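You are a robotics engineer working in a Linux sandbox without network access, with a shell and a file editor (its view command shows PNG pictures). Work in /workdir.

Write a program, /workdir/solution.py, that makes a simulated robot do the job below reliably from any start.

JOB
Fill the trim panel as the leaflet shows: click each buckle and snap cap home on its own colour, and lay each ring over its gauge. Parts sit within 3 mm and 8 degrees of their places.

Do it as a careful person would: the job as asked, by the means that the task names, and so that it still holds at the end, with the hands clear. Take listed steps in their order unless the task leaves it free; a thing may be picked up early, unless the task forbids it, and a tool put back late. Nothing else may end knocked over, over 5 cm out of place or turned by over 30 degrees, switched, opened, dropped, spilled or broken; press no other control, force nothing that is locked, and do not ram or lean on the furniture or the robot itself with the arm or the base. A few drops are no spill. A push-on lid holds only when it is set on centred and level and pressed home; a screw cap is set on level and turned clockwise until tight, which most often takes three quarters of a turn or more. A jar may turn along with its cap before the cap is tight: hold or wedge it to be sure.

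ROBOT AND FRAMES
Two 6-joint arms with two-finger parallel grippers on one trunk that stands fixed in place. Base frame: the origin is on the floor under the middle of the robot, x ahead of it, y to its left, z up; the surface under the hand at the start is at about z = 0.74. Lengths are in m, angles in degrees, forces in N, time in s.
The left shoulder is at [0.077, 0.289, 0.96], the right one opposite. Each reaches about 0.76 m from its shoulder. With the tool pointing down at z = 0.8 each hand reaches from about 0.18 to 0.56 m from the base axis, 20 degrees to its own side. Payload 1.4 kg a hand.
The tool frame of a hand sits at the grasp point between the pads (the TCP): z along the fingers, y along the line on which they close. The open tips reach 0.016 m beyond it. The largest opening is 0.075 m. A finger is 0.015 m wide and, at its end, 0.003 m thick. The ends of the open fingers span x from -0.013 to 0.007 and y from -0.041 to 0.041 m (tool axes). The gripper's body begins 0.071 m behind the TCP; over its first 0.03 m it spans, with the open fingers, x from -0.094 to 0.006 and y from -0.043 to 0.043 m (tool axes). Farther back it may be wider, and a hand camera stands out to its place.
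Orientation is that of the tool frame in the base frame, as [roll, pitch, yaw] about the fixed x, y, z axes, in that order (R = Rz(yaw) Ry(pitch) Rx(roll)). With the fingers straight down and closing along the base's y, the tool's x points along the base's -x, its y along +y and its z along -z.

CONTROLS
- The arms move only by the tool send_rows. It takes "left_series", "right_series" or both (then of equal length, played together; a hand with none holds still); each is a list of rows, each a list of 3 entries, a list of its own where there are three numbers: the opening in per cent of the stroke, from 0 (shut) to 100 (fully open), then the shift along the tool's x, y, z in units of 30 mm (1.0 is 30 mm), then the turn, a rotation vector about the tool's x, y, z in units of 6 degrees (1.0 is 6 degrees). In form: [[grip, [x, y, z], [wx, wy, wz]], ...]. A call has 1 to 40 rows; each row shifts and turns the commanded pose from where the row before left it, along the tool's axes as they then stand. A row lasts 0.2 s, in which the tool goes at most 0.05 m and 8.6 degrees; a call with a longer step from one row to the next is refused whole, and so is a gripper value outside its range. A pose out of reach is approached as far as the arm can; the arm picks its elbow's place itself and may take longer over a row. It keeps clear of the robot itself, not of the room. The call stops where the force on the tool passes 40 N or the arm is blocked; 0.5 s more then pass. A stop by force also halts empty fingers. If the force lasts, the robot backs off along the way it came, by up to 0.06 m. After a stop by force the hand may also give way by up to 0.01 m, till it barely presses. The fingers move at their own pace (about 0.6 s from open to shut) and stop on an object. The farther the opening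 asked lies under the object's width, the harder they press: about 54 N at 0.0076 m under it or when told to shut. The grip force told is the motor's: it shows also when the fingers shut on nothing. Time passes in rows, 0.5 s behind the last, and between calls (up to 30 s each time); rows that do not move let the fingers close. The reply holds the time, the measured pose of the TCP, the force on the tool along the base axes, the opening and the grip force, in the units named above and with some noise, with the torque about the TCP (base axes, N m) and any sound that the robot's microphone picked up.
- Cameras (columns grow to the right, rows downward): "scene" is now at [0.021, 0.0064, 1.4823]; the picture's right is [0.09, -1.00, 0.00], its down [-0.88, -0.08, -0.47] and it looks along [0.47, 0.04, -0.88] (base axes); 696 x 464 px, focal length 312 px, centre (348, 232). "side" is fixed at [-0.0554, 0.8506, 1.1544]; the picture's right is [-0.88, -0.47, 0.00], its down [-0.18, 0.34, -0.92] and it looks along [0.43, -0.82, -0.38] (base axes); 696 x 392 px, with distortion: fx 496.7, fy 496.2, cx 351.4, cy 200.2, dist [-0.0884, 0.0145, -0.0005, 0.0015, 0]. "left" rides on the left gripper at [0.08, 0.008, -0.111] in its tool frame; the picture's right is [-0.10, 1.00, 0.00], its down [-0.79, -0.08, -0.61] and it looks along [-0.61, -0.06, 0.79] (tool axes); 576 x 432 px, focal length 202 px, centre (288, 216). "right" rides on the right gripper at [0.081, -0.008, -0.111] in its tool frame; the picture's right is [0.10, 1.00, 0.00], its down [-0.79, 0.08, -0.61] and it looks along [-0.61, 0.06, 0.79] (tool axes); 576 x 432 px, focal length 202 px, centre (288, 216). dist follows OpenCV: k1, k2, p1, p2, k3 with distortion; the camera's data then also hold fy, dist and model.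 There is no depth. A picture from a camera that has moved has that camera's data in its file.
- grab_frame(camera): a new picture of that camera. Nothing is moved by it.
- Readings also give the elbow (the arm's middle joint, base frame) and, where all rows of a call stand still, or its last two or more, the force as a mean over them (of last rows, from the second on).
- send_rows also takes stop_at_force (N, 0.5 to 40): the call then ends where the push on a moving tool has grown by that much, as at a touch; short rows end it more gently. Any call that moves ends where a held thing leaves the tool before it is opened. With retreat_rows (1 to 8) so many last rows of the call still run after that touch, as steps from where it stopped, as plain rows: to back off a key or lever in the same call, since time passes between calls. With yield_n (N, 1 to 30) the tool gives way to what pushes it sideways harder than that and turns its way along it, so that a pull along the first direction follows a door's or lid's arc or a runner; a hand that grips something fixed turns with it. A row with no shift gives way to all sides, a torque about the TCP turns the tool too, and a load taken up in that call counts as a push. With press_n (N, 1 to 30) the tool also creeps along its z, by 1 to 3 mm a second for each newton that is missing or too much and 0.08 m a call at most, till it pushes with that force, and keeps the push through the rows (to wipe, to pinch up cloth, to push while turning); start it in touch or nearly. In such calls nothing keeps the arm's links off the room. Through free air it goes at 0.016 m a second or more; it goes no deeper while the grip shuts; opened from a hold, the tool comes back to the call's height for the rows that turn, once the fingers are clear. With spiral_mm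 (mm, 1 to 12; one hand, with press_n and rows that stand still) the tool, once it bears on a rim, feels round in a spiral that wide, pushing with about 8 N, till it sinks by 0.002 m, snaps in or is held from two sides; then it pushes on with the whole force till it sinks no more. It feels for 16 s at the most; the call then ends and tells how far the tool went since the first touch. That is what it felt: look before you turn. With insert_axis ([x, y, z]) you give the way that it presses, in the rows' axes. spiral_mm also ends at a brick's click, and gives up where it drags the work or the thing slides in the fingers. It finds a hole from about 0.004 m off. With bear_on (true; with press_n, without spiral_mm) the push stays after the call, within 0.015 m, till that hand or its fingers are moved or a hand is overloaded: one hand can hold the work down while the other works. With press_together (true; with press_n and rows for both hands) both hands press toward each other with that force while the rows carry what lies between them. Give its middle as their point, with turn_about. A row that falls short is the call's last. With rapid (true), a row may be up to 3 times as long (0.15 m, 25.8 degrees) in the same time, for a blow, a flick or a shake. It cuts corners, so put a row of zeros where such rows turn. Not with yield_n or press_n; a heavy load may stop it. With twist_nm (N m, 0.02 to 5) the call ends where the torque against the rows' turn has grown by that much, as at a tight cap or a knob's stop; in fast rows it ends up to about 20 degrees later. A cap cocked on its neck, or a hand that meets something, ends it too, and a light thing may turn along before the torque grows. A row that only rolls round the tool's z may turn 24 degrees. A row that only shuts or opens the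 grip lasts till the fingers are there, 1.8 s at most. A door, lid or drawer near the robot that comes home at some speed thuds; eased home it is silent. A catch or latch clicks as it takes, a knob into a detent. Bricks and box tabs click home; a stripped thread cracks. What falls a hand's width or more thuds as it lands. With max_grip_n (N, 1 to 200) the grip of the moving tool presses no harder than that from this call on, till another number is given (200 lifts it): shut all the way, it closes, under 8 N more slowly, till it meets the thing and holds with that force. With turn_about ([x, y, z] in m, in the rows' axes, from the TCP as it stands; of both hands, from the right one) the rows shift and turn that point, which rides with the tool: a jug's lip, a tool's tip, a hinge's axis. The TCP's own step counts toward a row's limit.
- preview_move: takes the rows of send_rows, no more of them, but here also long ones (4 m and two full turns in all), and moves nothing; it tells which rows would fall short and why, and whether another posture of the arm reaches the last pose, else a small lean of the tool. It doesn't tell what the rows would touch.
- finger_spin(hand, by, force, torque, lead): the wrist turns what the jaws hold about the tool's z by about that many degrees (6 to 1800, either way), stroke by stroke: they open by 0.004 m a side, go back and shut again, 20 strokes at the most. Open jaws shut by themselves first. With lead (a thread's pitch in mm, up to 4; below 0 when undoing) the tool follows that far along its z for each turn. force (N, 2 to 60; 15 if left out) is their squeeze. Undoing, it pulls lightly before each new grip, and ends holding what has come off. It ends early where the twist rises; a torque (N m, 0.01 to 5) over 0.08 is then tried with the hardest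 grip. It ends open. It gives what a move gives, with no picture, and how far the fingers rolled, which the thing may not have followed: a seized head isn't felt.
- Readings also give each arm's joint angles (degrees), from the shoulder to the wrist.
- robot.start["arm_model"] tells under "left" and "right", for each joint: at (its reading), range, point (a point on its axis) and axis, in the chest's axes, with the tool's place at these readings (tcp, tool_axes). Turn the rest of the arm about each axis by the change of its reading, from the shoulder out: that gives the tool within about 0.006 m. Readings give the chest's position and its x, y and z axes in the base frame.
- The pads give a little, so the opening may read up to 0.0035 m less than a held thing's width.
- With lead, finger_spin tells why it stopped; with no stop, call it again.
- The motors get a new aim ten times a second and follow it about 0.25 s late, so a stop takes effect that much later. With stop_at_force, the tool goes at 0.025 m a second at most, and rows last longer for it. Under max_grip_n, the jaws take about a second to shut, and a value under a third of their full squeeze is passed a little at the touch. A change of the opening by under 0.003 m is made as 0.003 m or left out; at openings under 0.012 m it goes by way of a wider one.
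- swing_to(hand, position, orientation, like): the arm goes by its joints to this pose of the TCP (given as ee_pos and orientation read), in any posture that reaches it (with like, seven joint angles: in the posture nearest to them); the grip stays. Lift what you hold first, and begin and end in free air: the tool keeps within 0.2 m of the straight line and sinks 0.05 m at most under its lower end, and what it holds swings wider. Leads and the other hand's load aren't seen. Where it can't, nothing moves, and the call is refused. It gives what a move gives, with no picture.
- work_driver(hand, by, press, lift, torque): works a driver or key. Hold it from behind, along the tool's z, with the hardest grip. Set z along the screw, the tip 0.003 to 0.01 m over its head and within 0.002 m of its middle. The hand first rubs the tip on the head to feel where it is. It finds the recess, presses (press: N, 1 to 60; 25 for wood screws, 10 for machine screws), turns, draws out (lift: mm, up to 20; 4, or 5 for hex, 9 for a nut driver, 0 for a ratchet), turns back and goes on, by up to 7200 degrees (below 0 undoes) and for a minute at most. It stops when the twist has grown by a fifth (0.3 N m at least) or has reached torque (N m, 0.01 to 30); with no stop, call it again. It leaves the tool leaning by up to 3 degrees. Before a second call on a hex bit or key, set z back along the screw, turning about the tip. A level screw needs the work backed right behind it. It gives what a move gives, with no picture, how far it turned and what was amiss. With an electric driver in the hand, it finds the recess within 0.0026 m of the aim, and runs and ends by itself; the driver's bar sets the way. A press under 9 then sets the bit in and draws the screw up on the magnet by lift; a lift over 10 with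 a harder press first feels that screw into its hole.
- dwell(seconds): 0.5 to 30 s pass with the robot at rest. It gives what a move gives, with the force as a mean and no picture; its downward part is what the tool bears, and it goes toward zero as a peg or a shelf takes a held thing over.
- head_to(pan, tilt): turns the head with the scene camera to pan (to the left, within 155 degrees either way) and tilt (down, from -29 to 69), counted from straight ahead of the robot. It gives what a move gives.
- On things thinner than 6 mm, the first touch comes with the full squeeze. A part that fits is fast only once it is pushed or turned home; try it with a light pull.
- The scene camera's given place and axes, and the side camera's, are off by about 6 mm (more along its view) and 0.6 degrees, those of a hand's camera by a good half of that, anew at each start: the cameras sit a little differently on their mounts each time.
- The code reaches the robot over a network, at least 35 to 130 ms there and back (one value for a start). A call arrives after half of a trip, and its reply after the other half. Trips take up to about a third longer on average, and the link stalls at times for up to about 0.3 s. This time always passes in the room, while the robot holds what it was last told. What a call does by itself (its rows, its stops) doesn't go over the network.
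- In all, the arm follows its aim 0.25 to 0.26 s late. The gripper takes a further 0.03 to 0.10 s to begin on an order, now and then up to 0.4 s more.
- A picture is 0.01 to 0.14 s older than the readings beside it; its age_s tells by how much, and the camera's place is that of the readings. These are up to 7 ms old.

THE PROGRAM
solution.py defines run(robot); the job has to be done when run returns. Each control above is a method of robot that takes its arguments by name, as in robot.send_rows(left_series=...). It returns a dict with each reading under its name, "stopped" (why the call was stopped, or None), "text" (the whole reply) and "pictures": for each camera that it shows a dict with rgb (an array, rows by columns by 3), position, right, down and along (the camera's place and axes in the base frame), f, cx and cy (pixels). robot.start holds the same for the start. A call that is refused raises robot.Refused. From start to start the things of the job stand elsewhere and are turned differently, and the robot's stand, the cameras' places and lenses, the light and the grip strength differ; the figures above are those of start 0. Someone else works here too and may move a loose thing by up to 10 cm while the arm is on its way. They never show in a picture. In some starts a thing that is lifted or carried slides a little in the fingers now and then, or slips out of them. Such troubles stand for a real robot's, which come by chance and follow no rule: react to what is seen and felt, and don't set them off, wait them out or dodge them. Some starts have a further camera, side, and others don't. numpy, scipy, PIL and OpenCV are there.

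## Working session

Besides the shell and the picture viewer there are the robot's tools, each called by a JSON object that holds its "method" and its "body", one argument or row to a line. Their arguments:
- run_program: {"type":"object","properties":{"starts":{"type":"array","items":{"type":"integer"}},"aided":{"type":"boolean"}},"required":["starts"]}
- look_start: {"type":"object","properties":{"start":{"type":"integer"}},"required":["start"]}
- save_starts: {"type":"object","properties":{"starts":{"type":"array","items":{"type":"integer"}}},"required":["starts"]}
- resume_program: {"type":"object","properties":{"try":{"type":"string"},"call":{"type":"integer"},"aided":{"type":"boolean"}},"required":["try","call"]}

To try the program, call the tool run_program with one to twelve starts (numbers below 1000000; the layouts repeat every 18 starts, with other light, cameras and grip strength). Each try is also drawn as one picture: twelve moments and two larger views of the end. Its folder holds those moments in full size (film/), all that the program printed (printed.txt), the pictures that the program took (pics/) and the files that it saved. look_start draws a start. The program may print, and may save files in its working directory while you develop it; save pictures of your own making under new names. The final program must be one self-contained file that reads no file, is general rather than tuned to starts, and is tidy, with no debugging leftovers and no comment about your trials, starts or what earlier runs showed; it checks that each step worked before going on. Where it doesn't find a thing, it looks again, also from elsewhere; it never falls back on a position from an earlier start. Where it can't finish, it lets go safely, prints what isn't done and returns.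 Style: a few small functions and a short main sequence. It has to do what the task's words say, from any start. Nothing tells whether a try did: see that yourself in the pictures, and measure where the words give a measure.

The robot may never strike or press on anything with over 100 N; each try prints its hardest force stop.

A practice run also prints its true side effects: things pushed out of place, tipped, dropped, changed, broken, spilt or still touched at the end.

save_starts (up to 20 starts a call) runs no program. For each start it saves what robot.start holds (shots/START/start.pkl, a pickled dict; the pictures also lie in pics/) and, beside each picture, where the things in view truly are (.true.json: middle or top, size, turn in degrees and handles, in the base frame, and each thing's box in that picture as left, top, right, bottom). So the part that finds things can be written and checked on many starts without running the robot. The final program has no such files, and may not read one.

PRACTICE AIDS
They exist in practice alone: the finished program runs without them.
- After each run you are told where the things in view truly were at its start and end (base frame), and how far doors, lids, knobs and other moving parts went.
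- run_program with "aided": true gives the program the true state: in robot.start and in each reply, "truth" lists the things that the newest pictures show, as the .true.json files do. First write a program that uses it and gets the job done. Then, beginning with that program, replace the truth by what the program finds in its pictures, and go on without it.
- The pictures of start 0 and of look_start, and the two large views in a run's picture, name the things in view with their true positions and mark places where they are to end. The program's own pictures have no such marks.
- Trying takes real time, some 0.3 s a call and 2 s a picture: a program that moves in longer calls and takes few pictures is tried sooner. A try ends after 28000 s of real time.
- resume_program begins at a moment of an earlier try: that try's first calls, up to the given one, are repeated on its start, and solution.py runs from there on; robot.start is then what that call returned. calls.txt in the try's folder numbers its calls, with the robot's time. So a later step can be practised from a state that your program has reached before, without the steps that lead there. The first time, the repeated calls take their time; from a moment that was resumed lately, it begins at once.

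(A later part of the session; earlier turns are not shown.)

View /workdir/v/a.png

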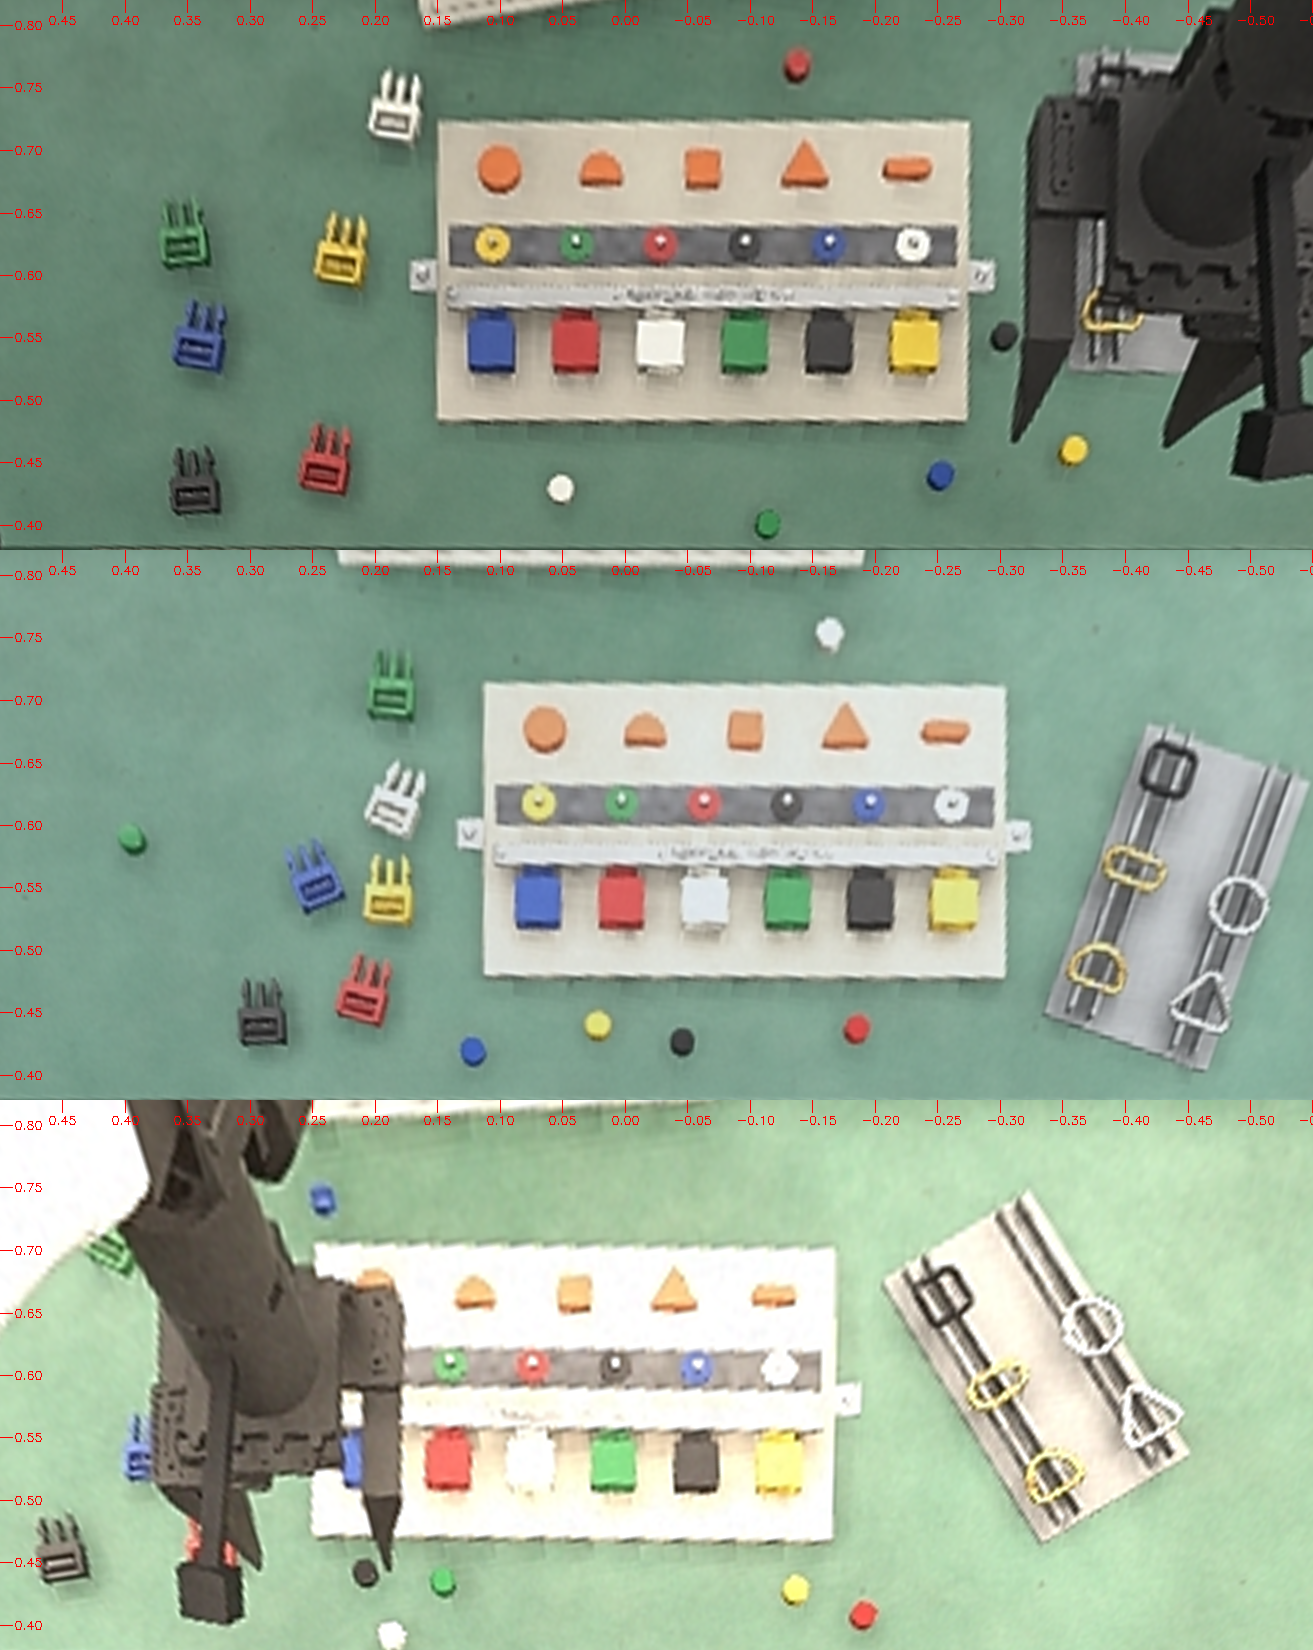

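```bash
cd /workdir; cat > kin.py <<'EOF'
import numpy as np, pickle, time
from scipy.spatial.transform import Rotation as Rot
DOWN = np.diag([-1.0, 1.0, -1.0])
def turn(axis, deg): return Rot.from_euler(axis, deg, degrees=True).as_matrix()
def frame(R=np.eye(3), p=(0,0,0)):
    T=np.eye(4); T[:3,:3]=R; T[:3,3]=p; return T
def tool(p,yaw=0,tilt=0,roll=0): return frame(turn('z',yaw)@turn('y',-tilt)@DOWN@turn('z',roll),p)
inv=np.linalg.inv
UPPER,FORE,BEND,WRIST,HAND,ASIDE=0.264,0.25224,13.76,0.0738,0.1663,0.0440
def fk(side,q):
    s=1 if side=='left' else -1
    T=frame(turn('z',q[0]),(0.06,0.3*s,0.96))@frame(turn('y',q[1]),(0.02,0,0))@frame(turn('y',q[2]),(0,0,UPPER))
    T=T@frame(turn('y',q[3]),(0,0,FORE))@frame(turn('x',q[4]),(0,0,WRIST))@frame(turn('z',q[5]))@frame(p=(ASIDE,0,HAND))
    return T
def ik(side,T):
    s=1 if side=='left' else -1
    w=(T@[-ASIDE,0,-HAND,1])[:3]-(0.06,0.3*s,0.96)
    a=np.degrees(np.arctan2(w[1],w[0])); A=turn('z',-a)
    w=A@w; z=A@T[:3,2]
    pitch=np.arctan2(z[0],z[2])%(2*np.pi); q4=-np.degrees(np.arcsin(z[1]))
    r,h=w[0]-0.02-WRIST*np.sin(pitch),w[2]-WRIST*np.cos(pitch)
    c=(r*r+h*h-UPPER**2-FORE**2)/(2*UPPER*FORE)
    if abs(c)>1: return None
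    e=np.arccos(c); sh=np.arctan2(r,h)-np.arctan2(FORE*np.sin(e),UPPER+FORE*c)
    x=(turn('y',np.degrees(pitch))@turn('x',q4)).T@A@T[:3,0]
    return np.array([a,*np.degrees([sh,e,pitch-sh-e]),q4,np.degrees(np.arctan2(x[1],x[0]))])
def readpose(r,side): return frame(Rot.from_euler('xyz',r[side+'_orientation'],degrees=True).as_matrix(),r[side+'_ee_pos'])
def rows_between(A,B,grip,step=0.04,deg=7.5):
    w=Rot.from_matrix(A[:3,:3].T@B[:3,:3]).as_rotvec(); d=B[:3,3]-A[:3,3]
    n=max(1,int(np.ceil(max(np.linalg.norm(d)/step,np.degrees(np.linalg.norm(w))/deg))))
    return [[grip,((A[:3,:3]@Rot.from_rotvec(w*i/n).as_matrix()).T@d/n/0.03).tolist(),(np.degrees(w)/n/6).tolist()] for i in range(n)]
class Arm:
    def __init__(s,robot,side):
        s.robot,s.side,s.r,s.grip=robot,side,robot.start,100
        s.cmd=s.pose()
    def pose(s): return readpose(s.r,s.side)
    def go(s,T,step=0.04,hold=0,**k):
        assert ik(s.side,T) is not None
        rows=rows_between(s.cmd,T,s.grip,step)+[[s.grip,[0,0,0],[0,0,0]]]*hold
        s.r=s.robot.send_rows(**{s.side+'_series':rows},**k); s.cmd=T
        if s.r['stopped']: s.cmd=s.pose(); print(s.r['stopped'])
        if 'out of reach' in s.r['text']: print('OUT OF REACH')
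        return s.r
def save(name,obj): pickle.dump(obj,open(name,'wb'))
EOF
python3 -c "
from kin import *
np.set_printoptions(precision=4,suppress=True,linewidth=150)
for i in (0,1,5,9):
  s=pickle.load(open(f'shots/{i}/start.pkl','rb'))
  for side in ('left','right'):
    m=s['arm_model'][side]
    T=frame(np.array(m['tool_axes']).T,np.array(m['tcp'])+[0,0,.96])
    q=ik(side,T); print(q+[0,0,BEND,-BEND,0,0],m['at'], abs(fk(side,q)-T).max(), T[:3,3]-readpose(s,side)[:3,3])
    P=np.array(m['point']);A=np.array(m['axis'])
    print('   ',np.linalg.norm(P[3]-P[1]),np.linalg.norm(P[4]-P[3]),np.linalg.norm(np.cross(P[5]-P[4],A[5])), (m['tcp']-P[5])@T[:3,2],(m['tcp']-P[6])@T[:3,:2])
"
```

```text
[-32.1004  17.1651  89.6004  73.0206   0.7722 -31.3698] [32.09, 17.16, 0.0, 89.56, 73.07, 89.23, 31.36] 5.203327720113178e-05 [-0.0001  0.0002 -0.0001]
    0.264055391916166 0.25227045011257265 0.07394813542743793 0.16633715000000002 [ 0.044 -0.   ]
[31.2743 15.6811 91.5539 72.6839 -0.6412 30.4968] [31.28, 15.69, 0.0, 91.5, 72.73, 89.36, 30.5] 4.7250810434412704e-05 [0.0003 0.0001 0.    ]
    0.26403607708038684 0.2522331064709785 0.07405849251597349 0.16624513 [ 0.044  -0.0001]
[30.1515  5.4168 95.3113 79.9281 -0.4673 29.5306] [-30.15, 5.43, 0.0, 95.26, 79.97, 90.47, -29.53] 8.120323112401767e-05 [-0.0005  0.0002  0.0002]
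    0.26398704513668847 0.2522380819781184 0.07405365277294632 0.16628435 [ 0.0441 -0.    ]
[18.129  16.0987 91.095  72.5199 -0.6719 17.6432] [18.13, 16.1, 0.0, 91.04, 72.57, 89.33, 17.65] 9.189228113580658e-05 [-0.0001  0.0001 -0.0002]
    0.26396393693078607 0.2522500545094094 0.07399626844470471 0.16635918 [0.0441 0.    ]
[-32.5782  18.5845  87.7381  73.4406  -0.4913 -31.9423] [32.58, 18.58, 0.0, 87.71, 73.47, 90.49, 31.94] 5.605444616262403e-05 [-0.0001  0.0001  0.0001]
    0.2639676874164715 0.2522924097153935 0.0739676165003713 0.16629821 [ 0.044 -0.   ]
[-32.5812   6.1731 103.5605  70.5459  -0.0118 -31.8131] [-32.58, 6.16, 0.0, 103.52, 70.6, 89.99, -31.82] 6.287247630918768e-05 [ 0.0002  0.     -0.    ]
    0.2640294491150561 0.2522260295845771 0.07400691602360078 0.16637404 [0.044 0.   ]
[32.3291  5.4475 92.1533 82.4708 -0.6691 31.557 ] [-32.33, 5.45, 0.0, 92.12, 82.51, 90.67, -31.56] 7.54702819777079e-05 [-0.0003 -0.0001 -0.0001]
    0.2639940150836757 0.25223849825115907 0.07395402987026196 0.16627134999999998 [ 0.044 -0.   ]
[-34.0157   5.5825  96.2152  78.4985   0.7391 -33.1511] [-34.01, 5.58, 0.0, 96.17, 78.55, 90.74, -33.15] 8.127002770347627e-05 [0.0003 0.0003 0.0001]
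    0.2640492757043654 0.2521857450372642 0.07400069141154157 0.16632042 [ 0.044 -0.   ]
```

```bash
cd /workdir; sed -i 's/0.264,0.25224,13.76,0.0738/0.264,0.25224,13.72,0.074/' kin.py; cat > e3.py <<'EOF'
def run(robot):
    np.set_printoptions(precision=2,suppress=True,linewidth=170)
    L,R=Arm(robot,'left'),Arm(robot,'right')
    R.go(tool([0.28,-0.42,0.96]))
    T0=tool([0.45,0.12,0.82],0,15)
    L.go(T0)
    def show(tag):
        q=ik('left',L.pose()); qc=ik('left',L.cmd)
        print(tag,'t',L.r['time_s'],'q-q0',q-q0,'cmd-q',qc-q,'mm',(L.pose()[:3,3]-T0[:3,3])*1000,'F',L.r['left_wrist_force'])
    q0=ik('left',T0); show('arrive')
    for i in range(3):
        L.r=robot.dwell(seconds=1+i*2); show('dwell')
    for d in [0.3,0.6,0.9,1.2,1.5,2,2.5,3,4,3.7,3.4,3,2.5,2,1.5,1,0.5,0,-1,-2,-3,-4,0]:
        L.go(fk('left',q0+d*np.array([.5,.5,-.5,1,1,1]))); show('step %.1f'%d)
    rng=np.random.default_rng(0)
    for amp,n in [(1,8),(1,16),(0.6,12),(1.5,16),(1,8),(1,16),(0.6,12),(1.5,16)]:
        L.go(fk('left',q0+rng.normal(size=6)*[3,1,1,3,3,3]))
        L.go(T0); show('before')
        rows=[];A=T0
        for i in range(n+1):
            B=fk('left',q0+amp*np.array([1.2,1.2,1.2,3,3,3])*(1-i/n)*(-1)**i)
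            rows+=rows_between(A,B,100,step=0.05,deg=8.6); A=B
        L.r=robot.send_rows(left_series=rows[:40]); assert len(rows)<=40; show('dither %s %s %d'%(amp,n,len(rows)))
EOF
cat kin.py e3.py > solution.py
```

```text
(no output)
```

{"method": "run_program", "body": {
  "starts": [0],
  "aided": true
}}

```text
start 0: the program ran to its end; ended at 81 s after 52 calls; force stops 0; side effects: none; picture: runs/006_start0/film.png
truly, at the start (base frame, m): round ring middle [0.421, -0.311, 0.757], turned -83.0 degrees; d-shaped ring middle [0.328, -0.234, 0.757], turned -83.0 degrees; square ring middle [0.492, -0.214, 0.757], turned -83.0 degrees; triangle ring middle [0.343, -0.321, 0.757], turned -83.0 degrees; oval ring middle [0.41, -0.224, 0.757], turned -83.0 degrees; buckle tongue middle [0.41, 0.45, 0.746], turned -113.0 degrees; buckle tongue middle [0.313, 0.313, 0.746], turned -83.0 degrees; buckle tongue middle [0.557, 0.334, 0.746], turned -100.0 degrees; buckle tongue middle [0.479, 0.321, 0.746], turned -66.0 degrees; buckle tongue middle [0.317, 0.404, 0.746], turned -71.0 degrees; buckle tongue middle [0.39, 0.312, 0.746], turned -82.0 degrees; snap cap middle [0.276, 0.076, 0.745], turned -66.0 degrees; snap cap middle [0.281, -0.132, 0.745], turned 90.0 degrees; snap cap middle [0.425, -0.396, 0.745], turned 27.0 degrees; snap cap middle [0.283, 0.128, 0.745], turned 146.0 degrees; snap cap middle [0.314, 0.016, 0.745], turned 164.0 degrees
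truly, at the end (base frame, m): round ring middle [0.421, -0.311, 0.757], turned -83.0 degrees; d-shaped ring middle [0.328, -0.234, 0.757], turned -83.0 degrees; square ring middle [0.492, -0.214, 0.757], turned -83.0 degrees; triangle ring middle [0.343, -0.321, 0.757], turned -83.0 degrees; oval ring middle [0.41, -0.224, 0.757], turned -83.0 degrees; buckle tongue middle [0.41, 0.45, 0.746], turned -113.0 degrees; buckle tongue middle [0.313, 0.313, 0.746], turned -83.0 degrees; buckle tongue middle [0.557, 0.334, 0.746], turned -100.0 degrees; buckle tongue middle [0.479, 0.321, 0.746], turned -66.0 degrees; buckle tongue middle [0.317, 0.404, 0.746], turned -71.0 degrees; buckle tongue middle [0.39, 0.312, 0.746], turned -82.0 degrees; snap cap middle [0.276, 0.076, 0.745], turned -66.0 degrees; snap cap middle [0.281, -0.132, 0.745], turned 90.0 degrees; snap cap middle [0.425, -0.396, 0.745], turned 27.0 degrees; snap cap middle [0.283, 0.128, 0.745], turned 146.0 degrees; snap cap middle [0.314, 0.016, 0.745], turned 164.0 degrees
-0.88 -0.74] mm [ 3.  -6.6 -2.7] F [7.5, -3.5, -0.9]
step 0.0 t 32.1 q-q0 [-0.44 -0.3   1.33 -1.15 -1.16 -1.09] cmd-q [ 0.44  0.3  -1.33  1.15  1.16  1.09] mm [-2.2  0.3 -3.2] F [-4.9, 2.8, -1.2]
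before t 33.6 q-q0 [-0.08 -0.25  0.88 -0.21 -0.71  0.27] cmd-q [ 0.08  0.25 -0.88  0.21  0.71 -0.27] mm [-2.9  3.2 -1.9] F [-5.3, 2.1, 0.2]
dither 1 8 12 t 36.5 q-q0 [ 0.12 -0.28  0.63 -0.02  0.26 -0.01] cmd-q [-0.12  0.28 -0.63  0.02 -0.26  0.01] mm [-2.7  1.4 -0.7] F [-2.6, 1.3, 0.5]
before t 38.1 q-q0 [ 0.26 -0.25  0.1  -0.9  -0.62 -0.02] cmd-q [-0.26  0.25 -0.1   0.9   0.62  0.02] mm [5.  1.8 1.7] F [-1.5, 0.5, 0.2]
dither 1 16 23 t 43.2 q-q0 [ 0.04 -0.29  0.43  0.06  0.04 -0.18] cmd-q [-0.04  0.29 -0.43 -0.06 -0.04  0.18] mm [-1.9  0.9  0.2] F [-1.1, 0.9, -0.6]
before t 45.1 q-q0 [-0.02 -0.29 -0.18 -1.33 -0.66 -0.39] cmd-q [0.02 0.29 0.18 1.33 0.66 0.39] mm [ 7.5 -1.8  3.4] F [1.5, -0.7, 1.0]
dither 0.6 12 13 t 48.3 q-q0 [ 0.04 -0.23 -0.15 -0.24 -0.08  0.01] cmd-q [-0.04  0.23  0.15  0.24  0.08 -0.01] mm [ 2.5 -0.6  2.4] F [0.5, 0.5, 0.2]
before t 49.8 q-q0 [ 0.38 -0.28 -0.03  1.33 -0.81  0.45] cmd-q [-0.38  0.28  0.03 -1.33  0.81 -0.45] mm [-2.2  7.1  1.8] F [-0.3, -0.2, 2.2]
dither 1.5 16 29 t 56.2 q-q0 [-0.   -0.16 -0.14  0.44  0.17 -0.02] cmd-q [ 0.    0.16  0.14 -0.44 -0.17  0.02] mm [-0.8 -0.2  1.6] F [0.8, -1.2, 0.6]
before t 57.7 q-q0 [ 0.63 -0.24 -0.   -1.2  -0.47 -0.  ] cmd-q [-0.63  0.24  0.    1.2   0.47  0.  ] mm [7.7 3.2 2.2] F [-1.0, 0.8, 0.5]
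dither 1 8 12 t 60.7 q-q0 [ 0.01 -0.14  0.47 -0.06  0.13 -0.02] cmd-q [-0.01  0.14 -0.47  0.06 -0.13  0.02] mm [-2.2  0.7 -1. ] F [-4.7, 2.3, -1.7]
before t 62.2 q-q0 [-0.36 -0.15  0.46  0.96  0.09  0.1 ] cmd-q [ 0.36  0.15 -0.46 -0.96 -0.09 -0.1 ] mm [-7.2  0.2 -1.2] F [-0.8, 0.8, 0.2]
dither 1 16 23 t 67.3 q-q0 [-0.05 -0.24  0.57 -0.14  0.07 -0.07] cmd-q [ 0.05  0.24 -0.57  0.14 -0.07  0.07] mm [-2.3  0.4 -0.7] F [-2.2, 1.0, -0.9]
before t 69.2 q-q0 [-0.2  -0.19  0.5   1.07 -0.96  1.31] cmd-q [ 0.2   0.19 -0.5  -1.07  0.96 -1.31] mm [-5.9  5.2 -1. ] F [-0.7, -0.6, 0.0]
dither 0.6 12 13 t 72.4 q-q0 [ 0.01 -0.22  0.56  0.39  0.1   0.32] cmd-q [-0.01  0.22 -0.56 -0.39 -0.1  -0.32] mm [-4.2  1.9 -0.9] F [-2.7, 0.9, -0.6]
before t 74.1 q-q0 [ 0.39 -0.25  0.54 -0.46  1.68  1.55] cmd-q [-0.39  0.25 -0.54  0.46 -1.68 -1.55] mm [-1.5 -0.3 -0.4] F [-0.6, 0.9, 0.2]
dither 1.5 16 29 t 80.5 q-q0 [ 0.13 -0.18  0.48 -0.03  0.13 -0.  ] cmd-q [-0.13  0.18 -0.48  0.03 -0.13  0.  ] mm [-1.9  1.5 -0.8] F [-3.7, 0.9, -0.3]
```

```bash
cd /workdir; cat runs/006_start0/printed.txt
```

```text
arrive t 3.7 q-q0 [-0.42 -0.52  0.76  2.7   1.05 -0.99] cmd-q [ 0.42  0.52 -0.76 -2.7  -1.05  0.99] mm [-16.1   0.   -0.1] F [-6.0, 3.3, 0.0]
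dwell t 5.3 q-q0 [-0.35 -0.57  0.87  0.76  0.8  -0.94] cmd-q [ 0.35  0.57 -0.87 -0.76 -0.8   0.94] mm [-8.6 -2.2  0.1] F [-4.7, 1.3, 0.1]
dwell t 8.8 q-q0 [-0.36 -0.58  0.85  0.71  0.76 -0.94] cmd-q [ 0.36  0.58 -0.85 -0.71 -0.76  0.94] mm [-8.2 -2.3  0.3] F [-4.1, 1.8, -0.4]
dwell t 14.4 q-q0 [-0.31 -0.5   0.61  0.86  0.77 -0.89] cmd-q [ 0.31  0.5  -0.61 -0.86 -0.77  0.89] mm [-7.5 -2.2  0.7] F [-5.5, 1.8, 0.7]
step 0.3 t 15.2 q-q0 [-0.31 -0.56  0.72  0.73  0.7  -0.59] cmd-q [ 0.46  0.71 -0.87 -0.43 -0.4   0.89] mm [-7.4 -1.8  0.7] F [-3.2, 0.1, 0.1]
step 0.6 t 15.9 q-q0 [-0.29 -0.37  0.44  0.92  0.74 -0.19] cmd-q [ 0.59  0.67 -0.74 -0.32 -0.14  0.79] mm [-7.  -1.7  0.5] F [-6.9, 2.1, -1.1]
step 0.9 t 16.7 q-q0 [-0.02 -0.48  0.58  0.84  0.85 -0.12] cmd-q [ 0.47  0.93 -1.03  0.06  0.05  1.02] mm [-6.5  0.   0.7] F [-6.3, 1.7, 0.1]
step 1.2 t 17.4 q-q0 [ 0.06 -0.46  0.57  0.83  0.86  0.34] cmd-q [ 0.54  1.06 -1.17  0.37  0.34  0.86] mm [-6.2  0.8  0.6] F [-7.8, 2.0, 0.1]
step 1.5 t 18.2 q-q0 [ 0.1  -0.38  0.48  0.84  0.85  0.68] cmd-q [ 0.65  1.13 -1.23  0.66  0.65  0.82] mm [-5.8  1.3  0.4] F [-6.6, 1.4, 1.1]
step 2.0 t 18.9 q-q0 [ 0.55 -0.4   0.15  1.29  1.16  1.3 ] cmd-q [ 0.45  1.4  -1.15  0.71  0.84  0.7 ] mm [-4.6  3.9  1.9] F [-8.6, 3.0, 0.3]
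step 2.5 t 19.7 q-q0 [ 0.58 -0.34  0.04  1.56  1.42  1.5 ] cmd-q [ 0.67  1.59 -1.29  0.94  1.08  1.  ] mm [-5.4  3.8  1.9] F [-7.0, 2.5, -0.4]
step 3.0 t 20.4 q-q0 [ 0.94  0.03 -0.3   2.27  1.99  2.08] cmd-q [ 0.56  1.47 -1.2   0.73  1.01  0.92] mm [-6.7  5.9  0.6] F [-8.1, 2.3, -1.0]
step 4.0 t 21.2 q-q0 [ 1.6   0.45 -0.47  2.88  3.12  3.15] cmd-q [ 0.4   1.55 -1.53  1.12  0.88  0.85] mm [-8.4  9.2 -1.6] F [-7.9, 1.8, 0.2]
step 3.7 t 22.0 q-q0 [ 1.66  0.53 -0.59  3.15  3.35  3.28] cmd-q [ 0.19  1.32 -1.26  0.55  0.35  0.42] mm [-9.1  9.3 -1.7] F [-6.1, 1.8, 0.4]
step 3.4 t 22.7 q-q0 [ 1.65  0.56 -0.63  3.17  3.35  3.27] cmd-q [ 0.05  1.14 -1.07  0.23  0.05  0.13] mm [-9.   9.2 -1.7] F [-6.8, 2.5, 0.0]
step 3.0 t 23.5 q-q0 [ 1.57  0.51 -0.58  3.11  3.21  3.2 ] cmd-q [-0.07  0.99 -0.92 -0.11 -0.21 -0.2 ] mm [-9.   9.  -1.6] F [-5.8, 1.6, 0.1]
step 2.5 t 24.2 q-q0 [ 1.46  0.53 -0.64  3.15  3.2   3.19] cmd-q [-0.21  0.72 -0.61 -0.65 -0.7  -0.69] mm [-9.2  8.2 -1.5] F [-3.8, 2.4, -0.6]
step 2.0 t 25.0 q-q0 [ 1.3   0.48 -0.58  2.95  2.58  2.66] cmd-q [-0.3   0.52 -0.42 -0.95 -0.58 -0.66] mm [-8.4  8.1 -1.4] F [-1.1, 1.8, 1.2]
step 1.5 t 25.8 q-q0 [ 1.24  0.45 -0.55  2.37  2.39  2.35] cmd-q [-0.49  0.3  -0.2  -0.87 -0.89 -0.85] mm [-6.2  7.1 -1.3] F [-0.3, 1.3, 0.6]
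step 1.0 t 26.5 q-q0 [ 1.01  0.4  -0.51  2.18  1.81  1.65] cmd-q [-0.51  0.1   0.01 -1.18 -0.81 -0.65] mm [-5.6  6.2 -1.1] F [-1.0, -0.1, 0.6]
step 0.5 t 27.3 q-q0 [ 0.75  0.46 -0.59  1.22  1.27  1.2 ] cmd-q [-0.5  -0.21  0.34 -0.72 -0.77 -0.7 ] mm [-1.7  3.8 -1.1] F [4.3, -0.5, 0.3]
step 0.0 t 28.2 q-q0 [ 0.47  0.42 -0.51  0.78  0.68  0.87] cmd-q [-0.47 -0.42  0.51 -0.78 -0.68 -0.87] mm [-0.5  2.6 -1. ] F [3.3, -1.4, 0.3]
step -1.0 t 29.0 q-q0 [ 0.16  0.46 -0.43  0.11  0.16 -0.05] cmd-q [-0.66 -0.96  0.93 -1.11 -1.16 -0.95] mm [ 1.2  0.2 -1.5] F [5.9, -0.7, -0.8]
step -2.0 t 29.7 q-q0 [-0.42  0.3   0.53 -1.14 -0.79 -1.04] cmd-q [-0.58 -1.3   0.47 -0.86 -1.21 -0.96] mm [ 0.4 -1.9 -4.1] F [6.8, -2.4, -0.3]
step -3.0 t 30.5 q-q0 [-1.07  0.29  0.69 -2.   -2.04 -2.06] cmd-q [-0.43 -1.79  0.81 -1.   -0.96 -0.94] mm [ 2.4 -5.  -4.3] F [7.2, -2.6, -2.0]
step -4.0 t 31.3 q-q0 [-1.53 -0.33  1.46 -2.94 -3.12 -3.26] cmd-q [-0.47 -1.67  0.54 -1.06 -0.88 -0.74] mm [ 3.  -6.6 -2.7] F [7.5, -3.5, -0.9]
step 0.0 t 32.1 q-q0 [-0.44 -0.3   1.33 -1.15 -1.16 -1.09] cmd-q [ 0.44  0.3  -1.33  1.15  1.16  1.09] mm [-2.2  0.3 -3.2] F [-4.9, 2.8, -1.2]
before t 33.6 q-q0 [-0.08 -0.25  0.88 -0.21 -0.71  0.27] cmd-q [ 0.08  0.25 -0.88  0.21  0.71 -0.27] mm [-2.9  3.2 -1.9] F [-5.3, 2.1, 0.2]
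dither 1 8 12 t 36.5 q-q0 [ 0.12 -0.28  0.63 -0.02  0.26 -0.01] cmd-q [-0.12  0.28 -0.63  0.02 -0.26  0.01] mm [-2.7  1.4 -0.7] F [-2.6, 1.3, 0.5]
before t 38.1 q-q0 [ 0.26 -0.25  0.1  -0.9  -0.62 -0.02] cmd-q [-0.26  0.25 -0.1   0.9   0.62  0.02] mm [5.  1.8 1.7] F [-1.5, 0.5, 0.2]
dither 1 16 23 t 43.2 q-q0 [ 0.04 -0.29  0.43  0.06  0.04 -0.18] cmd-q [-0.04  0.29 -0.43 -0.06 -0.04  0.18] mm [-1.9  0.9  0.2] F [-1.1, 0.9, -0.6]
before t 45.1 q-q0 [-0.02 -0.29 -0.18 -1.33 -0.66 -0.39] cmd-q [0.02 0.29 0.18 1.33 0.66 0.39] mm [ 7.5 -1.8  3.4] F [1.5, -0.7, 1.0]
dither 0.6 12 13 t 48.3 q-q0 [ 0.04 -0.23 -0.15 -0.24 -0.08  0.01] cmd-q [-0.04  0.23  0.15  0.24  0.08 -0.01] mm [ 2.5 -0.6  2.4] F [0.5, 0.5, 0.2]
before t 49.8 q-q0 [ 0.38 -0.28 -0.03  1.33 -0.81  0.45] cmd-q [-0.38  0.28  0.03 -1.33  0.81 -0.45] mm [-2.2  7.1  1.8] F [-0.3, -0.2, 2.2]
dither 1.5 16 29 t 56.2 q-q0 [-0.   -0.16 -0.14  0.44  0.17 -0.02] cmd-q [ 0.    0.16  0.14 -0.44 -0.17  0.02] mm [-0.8 -0.2  1.6] F [0.8, -1.2, 0.6]
before t 57.7 q-q0 [ 0.63 -0.24 -0.   -1.2  -0.47 -0.  ] cmd-q [-0.63  0.24  0.    1.2   0.47  0.  ] mm [7.7 3.2 2.2] F [-1.0, 0.8, 0.5]
dither 1 8 12 t 60.7 q-q0 [ 0.01 -0.14  0.47 -0.06  0.13 -0.02] cmd-q [-0.01  0.14 -0.47  0.06 -0.13  0.02] mm [-2.2  0.7 -1. ] F [-4.7, 2.3, -1.7]
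before t 62.2 q-q0 [-0.36 -0.15  0.46  0.96  0.09  0.1 ] cmd-q [ 0.36  0.15 -0.46 -0.96 -0.09 -0.1 ] mm [-7.2  0.2 -1.2] F [-0.8, 0.8, 0.2]
dither 1 16 23 t 67.3 q-q0 [-0.05 -0.24  0.57 -0.14  0.07 -0.07] cmd-q [ 0.05  0.24 -0.57  0.14 -0.07  0.07] mm [-2.3  0.4 -0.7] F [-2.2, 1.0, -0.9]
before t 69.2 q-q0 [-0.2  -0.19  0.5   1.07 -0.96  1.31] cmd-q [ 0.2   0.19 -0.5  -1.07  0.96 -1.31] mm [-5.9  5.2 -1. ] F [-0.7, -0.6, 0.0]
dither 0.6 12 13 t 72.4 q-q0 [ 0.01 -0.22  0.56  0.39  0.1   0.32] cmd-q [-0.01  0.22 -0.56 -0.39 -0.1  -0.32] mm [-4.2  1.9 -0.9] F [-2.7, 0.9, -0.6]
before t 74.1 q-q0 [ 0.39 -0.25  0.54 -0.46  1.68  1.55] cmd-q [-0.39  0.25 -0.54  0.46 -1.68 -1.55] mm [-1.5 -0.3 -0.4] F [-0.6, 0.9, 0.2]
dither 1.5 16 29 t 80.5 q-q0 [ 0.13 -0.18  0.48 -0.03  0.13 -0.  ] cmd-q [-0.13  0.18 -0.48  0.03 -0.13  0.  ] mm [-1.9  1.5 -0.8] F [-3.7, 0.9, -0.3]
```

```bash
cd /workdir; cat > e4.py <<'EOF'
def run(robot):
    L,R=Arm(robot,'left'),Arm(robot,'right')
    R.go(tool([0.28,-0.42,0.96]))
    L.go(tool([0.28,0.42,0.96]))
    log=[]; rng=np.random.default_rng(1)
    robot.head_to(pan=0,tilt=58)
    save('scene.pkl',robot.grab_frame(camera='scene'))
    def shot(A,T,tag):
        q=ik(A.side,T)
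        if q is None or q[2]<20 or q[3]>97 or abs(q[5])>110: return False
        if (T@[0.097,0,-0.098,1])[2]<0.785: return False
        A.go(T,hold=3)
        g=robot.grab_frame(camera=A.side)
        log.append(dict(side=A.side,r={k:v for k,v in A.r.items() if k!='pictures'},cmd=T,pic=g['pictures'][A.side],tag=tag))
        return True
    for A,s in ((L,1),(R,-1)):
        n=0
        while n<26:
            p=[rng.uniform(0.36,0.62),0.05+s*rng.uniform(-0.12,0.2),rng.uniform(0.805,0.88)]
            n+=shot(A,tool(p,rng.uniform(-40,15)*s,rng.uniform(-10,40)),'panel')
        if s==1:
            for p,y,t in [([0.313,0.313,0.80],7,0),([0.313,0.313,0.785],7,0),([0.313,0.313,0.785],7,25),([0.25,0.313,0.79],7,-20),([0.39,0.312,0.785],7,0),([0.39,0.312,0.785],60,10),([0.39,0.312,0.785],-60,10),([0.41,0.45,0.785],-23,0),([0.41,0.45,0.785],60,20),([0.479,0.321,0.785],24,15),([0.557,0.334,0.785],-10,25),([0.317,0.404,0.785],19,0)]:
                shot(A,tool(p,y,t),'tongue')
        else:
            for p,y,t in [([0.328,-0.234,0.80],7,0),([0.41,-0.224,0.795],7,0),([0.492,-0.214,0.795],7,15),([0.421,-0.311,0.795],7,0),([0.343,-0.321,0.795],7,0),([0.343,-0.321,0.795],7,25),([0.40,-0.27,0.795],70,25),([0.45,-0.27,0.83],7,10),([0.425,-0.396,0.785],0,10),([0.281,-0.132,0.785],30,10)]:
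                shot(A,tool(p,y,t),'ring')
        A.go(tool([0.28,0.42*s,0.96]))
        for g in (100,60,40,20,0):
            A.grip=g; shot(A,tool([0.40,0.1*s+0.04,0.86],0,10),'grip')
        A.grip=100
        A.go(tool([0.28,0.42*s,0.96]))
    save('log.pkl',log)
EOF
cat kin.py e4.py > solution.py
```

```text
(no output)
```

{"method": "run_program", "body": {
  "starts": [0],
  "aided": true
}}

```text
start 0: the program ran to its end; ended at 204 s after 176 calls; force stops 0; side effects: none; picture: runs/007_start0/film.png
truly, at the start (base frame, m): round ring middle [0.421, -0.311, 0.757], turned -83.0 degrees; d-shaped ring middle [0.328, -0.234, 0.757], turned -83.0 degrees; square ring middle [0.492, -0.214, 0.757], turned -83.0 degrees; triangle ring middle [0.343, -0.321, 0.757], turned -83.0 degrees; oval ring middle [0.41, -0.224, 0.757], turned -83.0 degrees; buckle tongue middle [0.41, 0.45, 0.746], turned -113.0 degrees; buckle tongue middle [0.313, 0.313, 0.746], turned -83.0 degrees; buckle tongue middle [0.557, 0.334, 0.746], turned -100.0 degrees; buckle tongue middle [0.479, 0.321, 0.746], turned -66.0 degrees; buckle tongue middle [0.317, 0.404, 0.746], turned -71.0 degrees; buckle tongue middle [0.39, 0.312, 0.746], turned -82.0 degrees; snap cap middle [0.276, 0.076, 0.745], turned -66.0 degrees; snap cap middle [0.281, -0.132, 0.745], turned 90.0 degrees; snap cap middle [0.425, -0.396, 0.745], turned 27.0 degrees; snap cap middle [0.283, 0.128, 0.745], turned 146.0 degrees; snap cap middle [0.314, 0.016, 0.745], turned 164.0 degrees
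truly, at the end (base frame, m): round ring middle [0.419, -0.295, 0.755], turned -90.0 degrees; d-shaped ring middle [0.328, -0.234, 0.757], turned -83.0 degrees; square ring middle [0.492, -0.214, 0.757], turned -83.0 degrees; triangle ring middle [0.343, -0.321, 0.757], turned -83.0 degrees; oval ring middle [0.41, -0.224, 0.757], turned -83.0 degrees; buckle tongue middle [0.41, 0.45, 0.746], turned -113.0 degrees; buckle tongue middle [0.313, 0.313, 0.746], turned -83.0 degrees; buckle tongue middle [0.557, 0.334, 0.746], turned -100.0 degrees; buckle tongue middle [0.476, 0.322, 0.746], turned -66.0 degrees; buckle tongue middle [0.317, 0.404, 0.746], turned -71.0 degrees; buckle tongue middle [0.39, 0.312, 0.746], turned -82.0 degrees; snap cap middle [0.276, 0.076, 0.745], turned -66.0 degrees; snap cap middle [0.281, -0.132, 0.745], turned 90.0 degrees; snap cap middle [0.425, -0.396, 0.745], turned 27.0 degrees; snap cap middle [0.283, 0.128, 0.745], turned 146.0 degrees; snap cap middle [0.314, 0.016, 0.745], turned 164.0 degrees
```

```bash
cd /workdir; python3 -c "
import pickle,cv2,numpy as np
log=pickle.load(open('runs/007_start0/log.pkl','rb'))
for i,l in enumerate(log): print(i,l['tag'],l['side'],l['r'][l['side']+'_ee_pos'],l['r'][l['side']+'_orientation'],l['r'][l['side']+'_width']) if l['tag']!='panel' else 0
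def sheet(idx,name,box,s,cols):
    ims=[cv2.putText(cv2.resize(log[i]['pic']['rgb'][box[1]:box[3],box[0]:box[2],::-1],None,fx=s,fy=s,interpolation=cv2.INTER_CUBIC),str(i),(5,20),0,.7,(255,255,255),2) for i in idx]
    while len(ims)%cols: ims.append(ims[0]*0)
    cv2.imwrite(name,np.vstack([np.hstack(ims[j:j+cols]) for j in range(0,len(ims),cols)]))
sheet([i for i,l in enumerate(log) if l['tag']=='tongue'],'v/a.png',(215,100,365,225),3,4)
sheet([i for i,l in enumerate(log) if l['tag']=='ring'],'v/b.png',(190,90,390,240),3,3)
"
```

```text
26 tongue left [0.3168, 0.3153, 0.7979] [179.2, 0.3, -172.4] 0.075
27 tongue left [0.3171, 0.3158, 0.7922] [179.2, 1.0, -172.5] 0.075
28 tongue left [0.3097, 0.3137, 0.783] [-179.3, 23.7, -172.6] 0.075
29 tongue left [0.2483, 0.314, 0.7901] [178.9, -19.0, -172.6] 0.075
30 tongue left [0.3847, 0.3171, 0.791] [179.9, -0.1, -173.3] 0.075
31 tongue left [0.3856, 0.309, 0.7796] [178.9, 8.5, -121.3] 0.075
32 tongue left [0.3907, 0.3166, 0.7795] [180.0, 9.3, 121.1] 0.075
33 tongue left [0.4101, 0.4478, 0.7889] [179.9, 1.0, 155.9] 0.075
34 tongue left [0.4077, 0.4463, 0.7772] [178.9, 18.2, -121.6] 0.075
35 tongue left [0.4787, 0.3247, 0.7918] [179.9, 16.2, -155.4] 0.075
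36 tongue left [0.5514, 0.3325, 0.7924] [179.5, 24.4, 170.4] 0.075
37 tongue left [0.3181, 0.4027, 0.7814] [-179.4, -0.4, -162.0] 0.075
38 grip left [0.3925, 0.1432, 0.8638] [-179.7, 9.1, 179.5] 0.075
39 grip left [0.3934, 0.1436, 0.8637] [-179.8, 9.4, 179.6] 0.0451
40 grip left [0.3935, 0.1433, 0.8637] [-179.9, 9.4, 179.7] 0.0299
41 grip left [0.3937, 0.1435, 0.8638] [-179.8, 9.4, 179.8] 0.015
42 grip left [0.3938, 0.1431, 0.8638] [-179.8, 9.4, 179.7] 0.0
69 ring right [0.3299, -0.2335, 0.7955] [-179.4, 0.2, -173.6] 0.075
70 ring right [0.4088, -0.2226, 0.7979] [-179.5, 1.1, -173.3] 0.075
71 ring right [0.4852, -0.2098, 0.8004] [179.4, 14.7, -173.6] 0.075
72 ring right [0.4222, -0.3114, 0.7896] [-179.5, -0.3, -173.7] 0.075
73 ring right [0.3409, -0.32, 0.7917] [-179.7, -1.2, -173.4] 0.075
74 ring right [0.3409, -0.3203, 0.7919] [-179.9, 23.7, -173.6] 0.075
75 ring right [0.3987, -0.2756, 0.7965] [-179.3, 24.5, -111.1] 0.075
76 ring right [0.4499, -0.2711, 0.8327] [179.6, 11.0, -172.8] 0.075
77 ring right [0.4315, -0.4002, 0.7939] [-179.2, 10.9, 179.3] 0.075
78 ring right [0.277, -0.1333, 0.7799] [179.5, 8.8, -149.5] 0.075
79 grip right [0.3964, -0.0607, 0.864] [179.3, 9.9, -179.5] 0.075
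80 grip right [0.3975, -0.0606, 0.8647] [179.2, 10.0, -179.6] 0.0451
81 grip right [0.3981, -0.0605, 0.8651] [179.4, 10.3, -179.5] 0.0299
82 grip right [0.3982, -0.0605, 0.8651] [179.4, 10.3, -179.6] 0.015
83 grip right [0.3982, -0.0605, 0.8651] [179.3, 10.3, -179.6] 0.0
```

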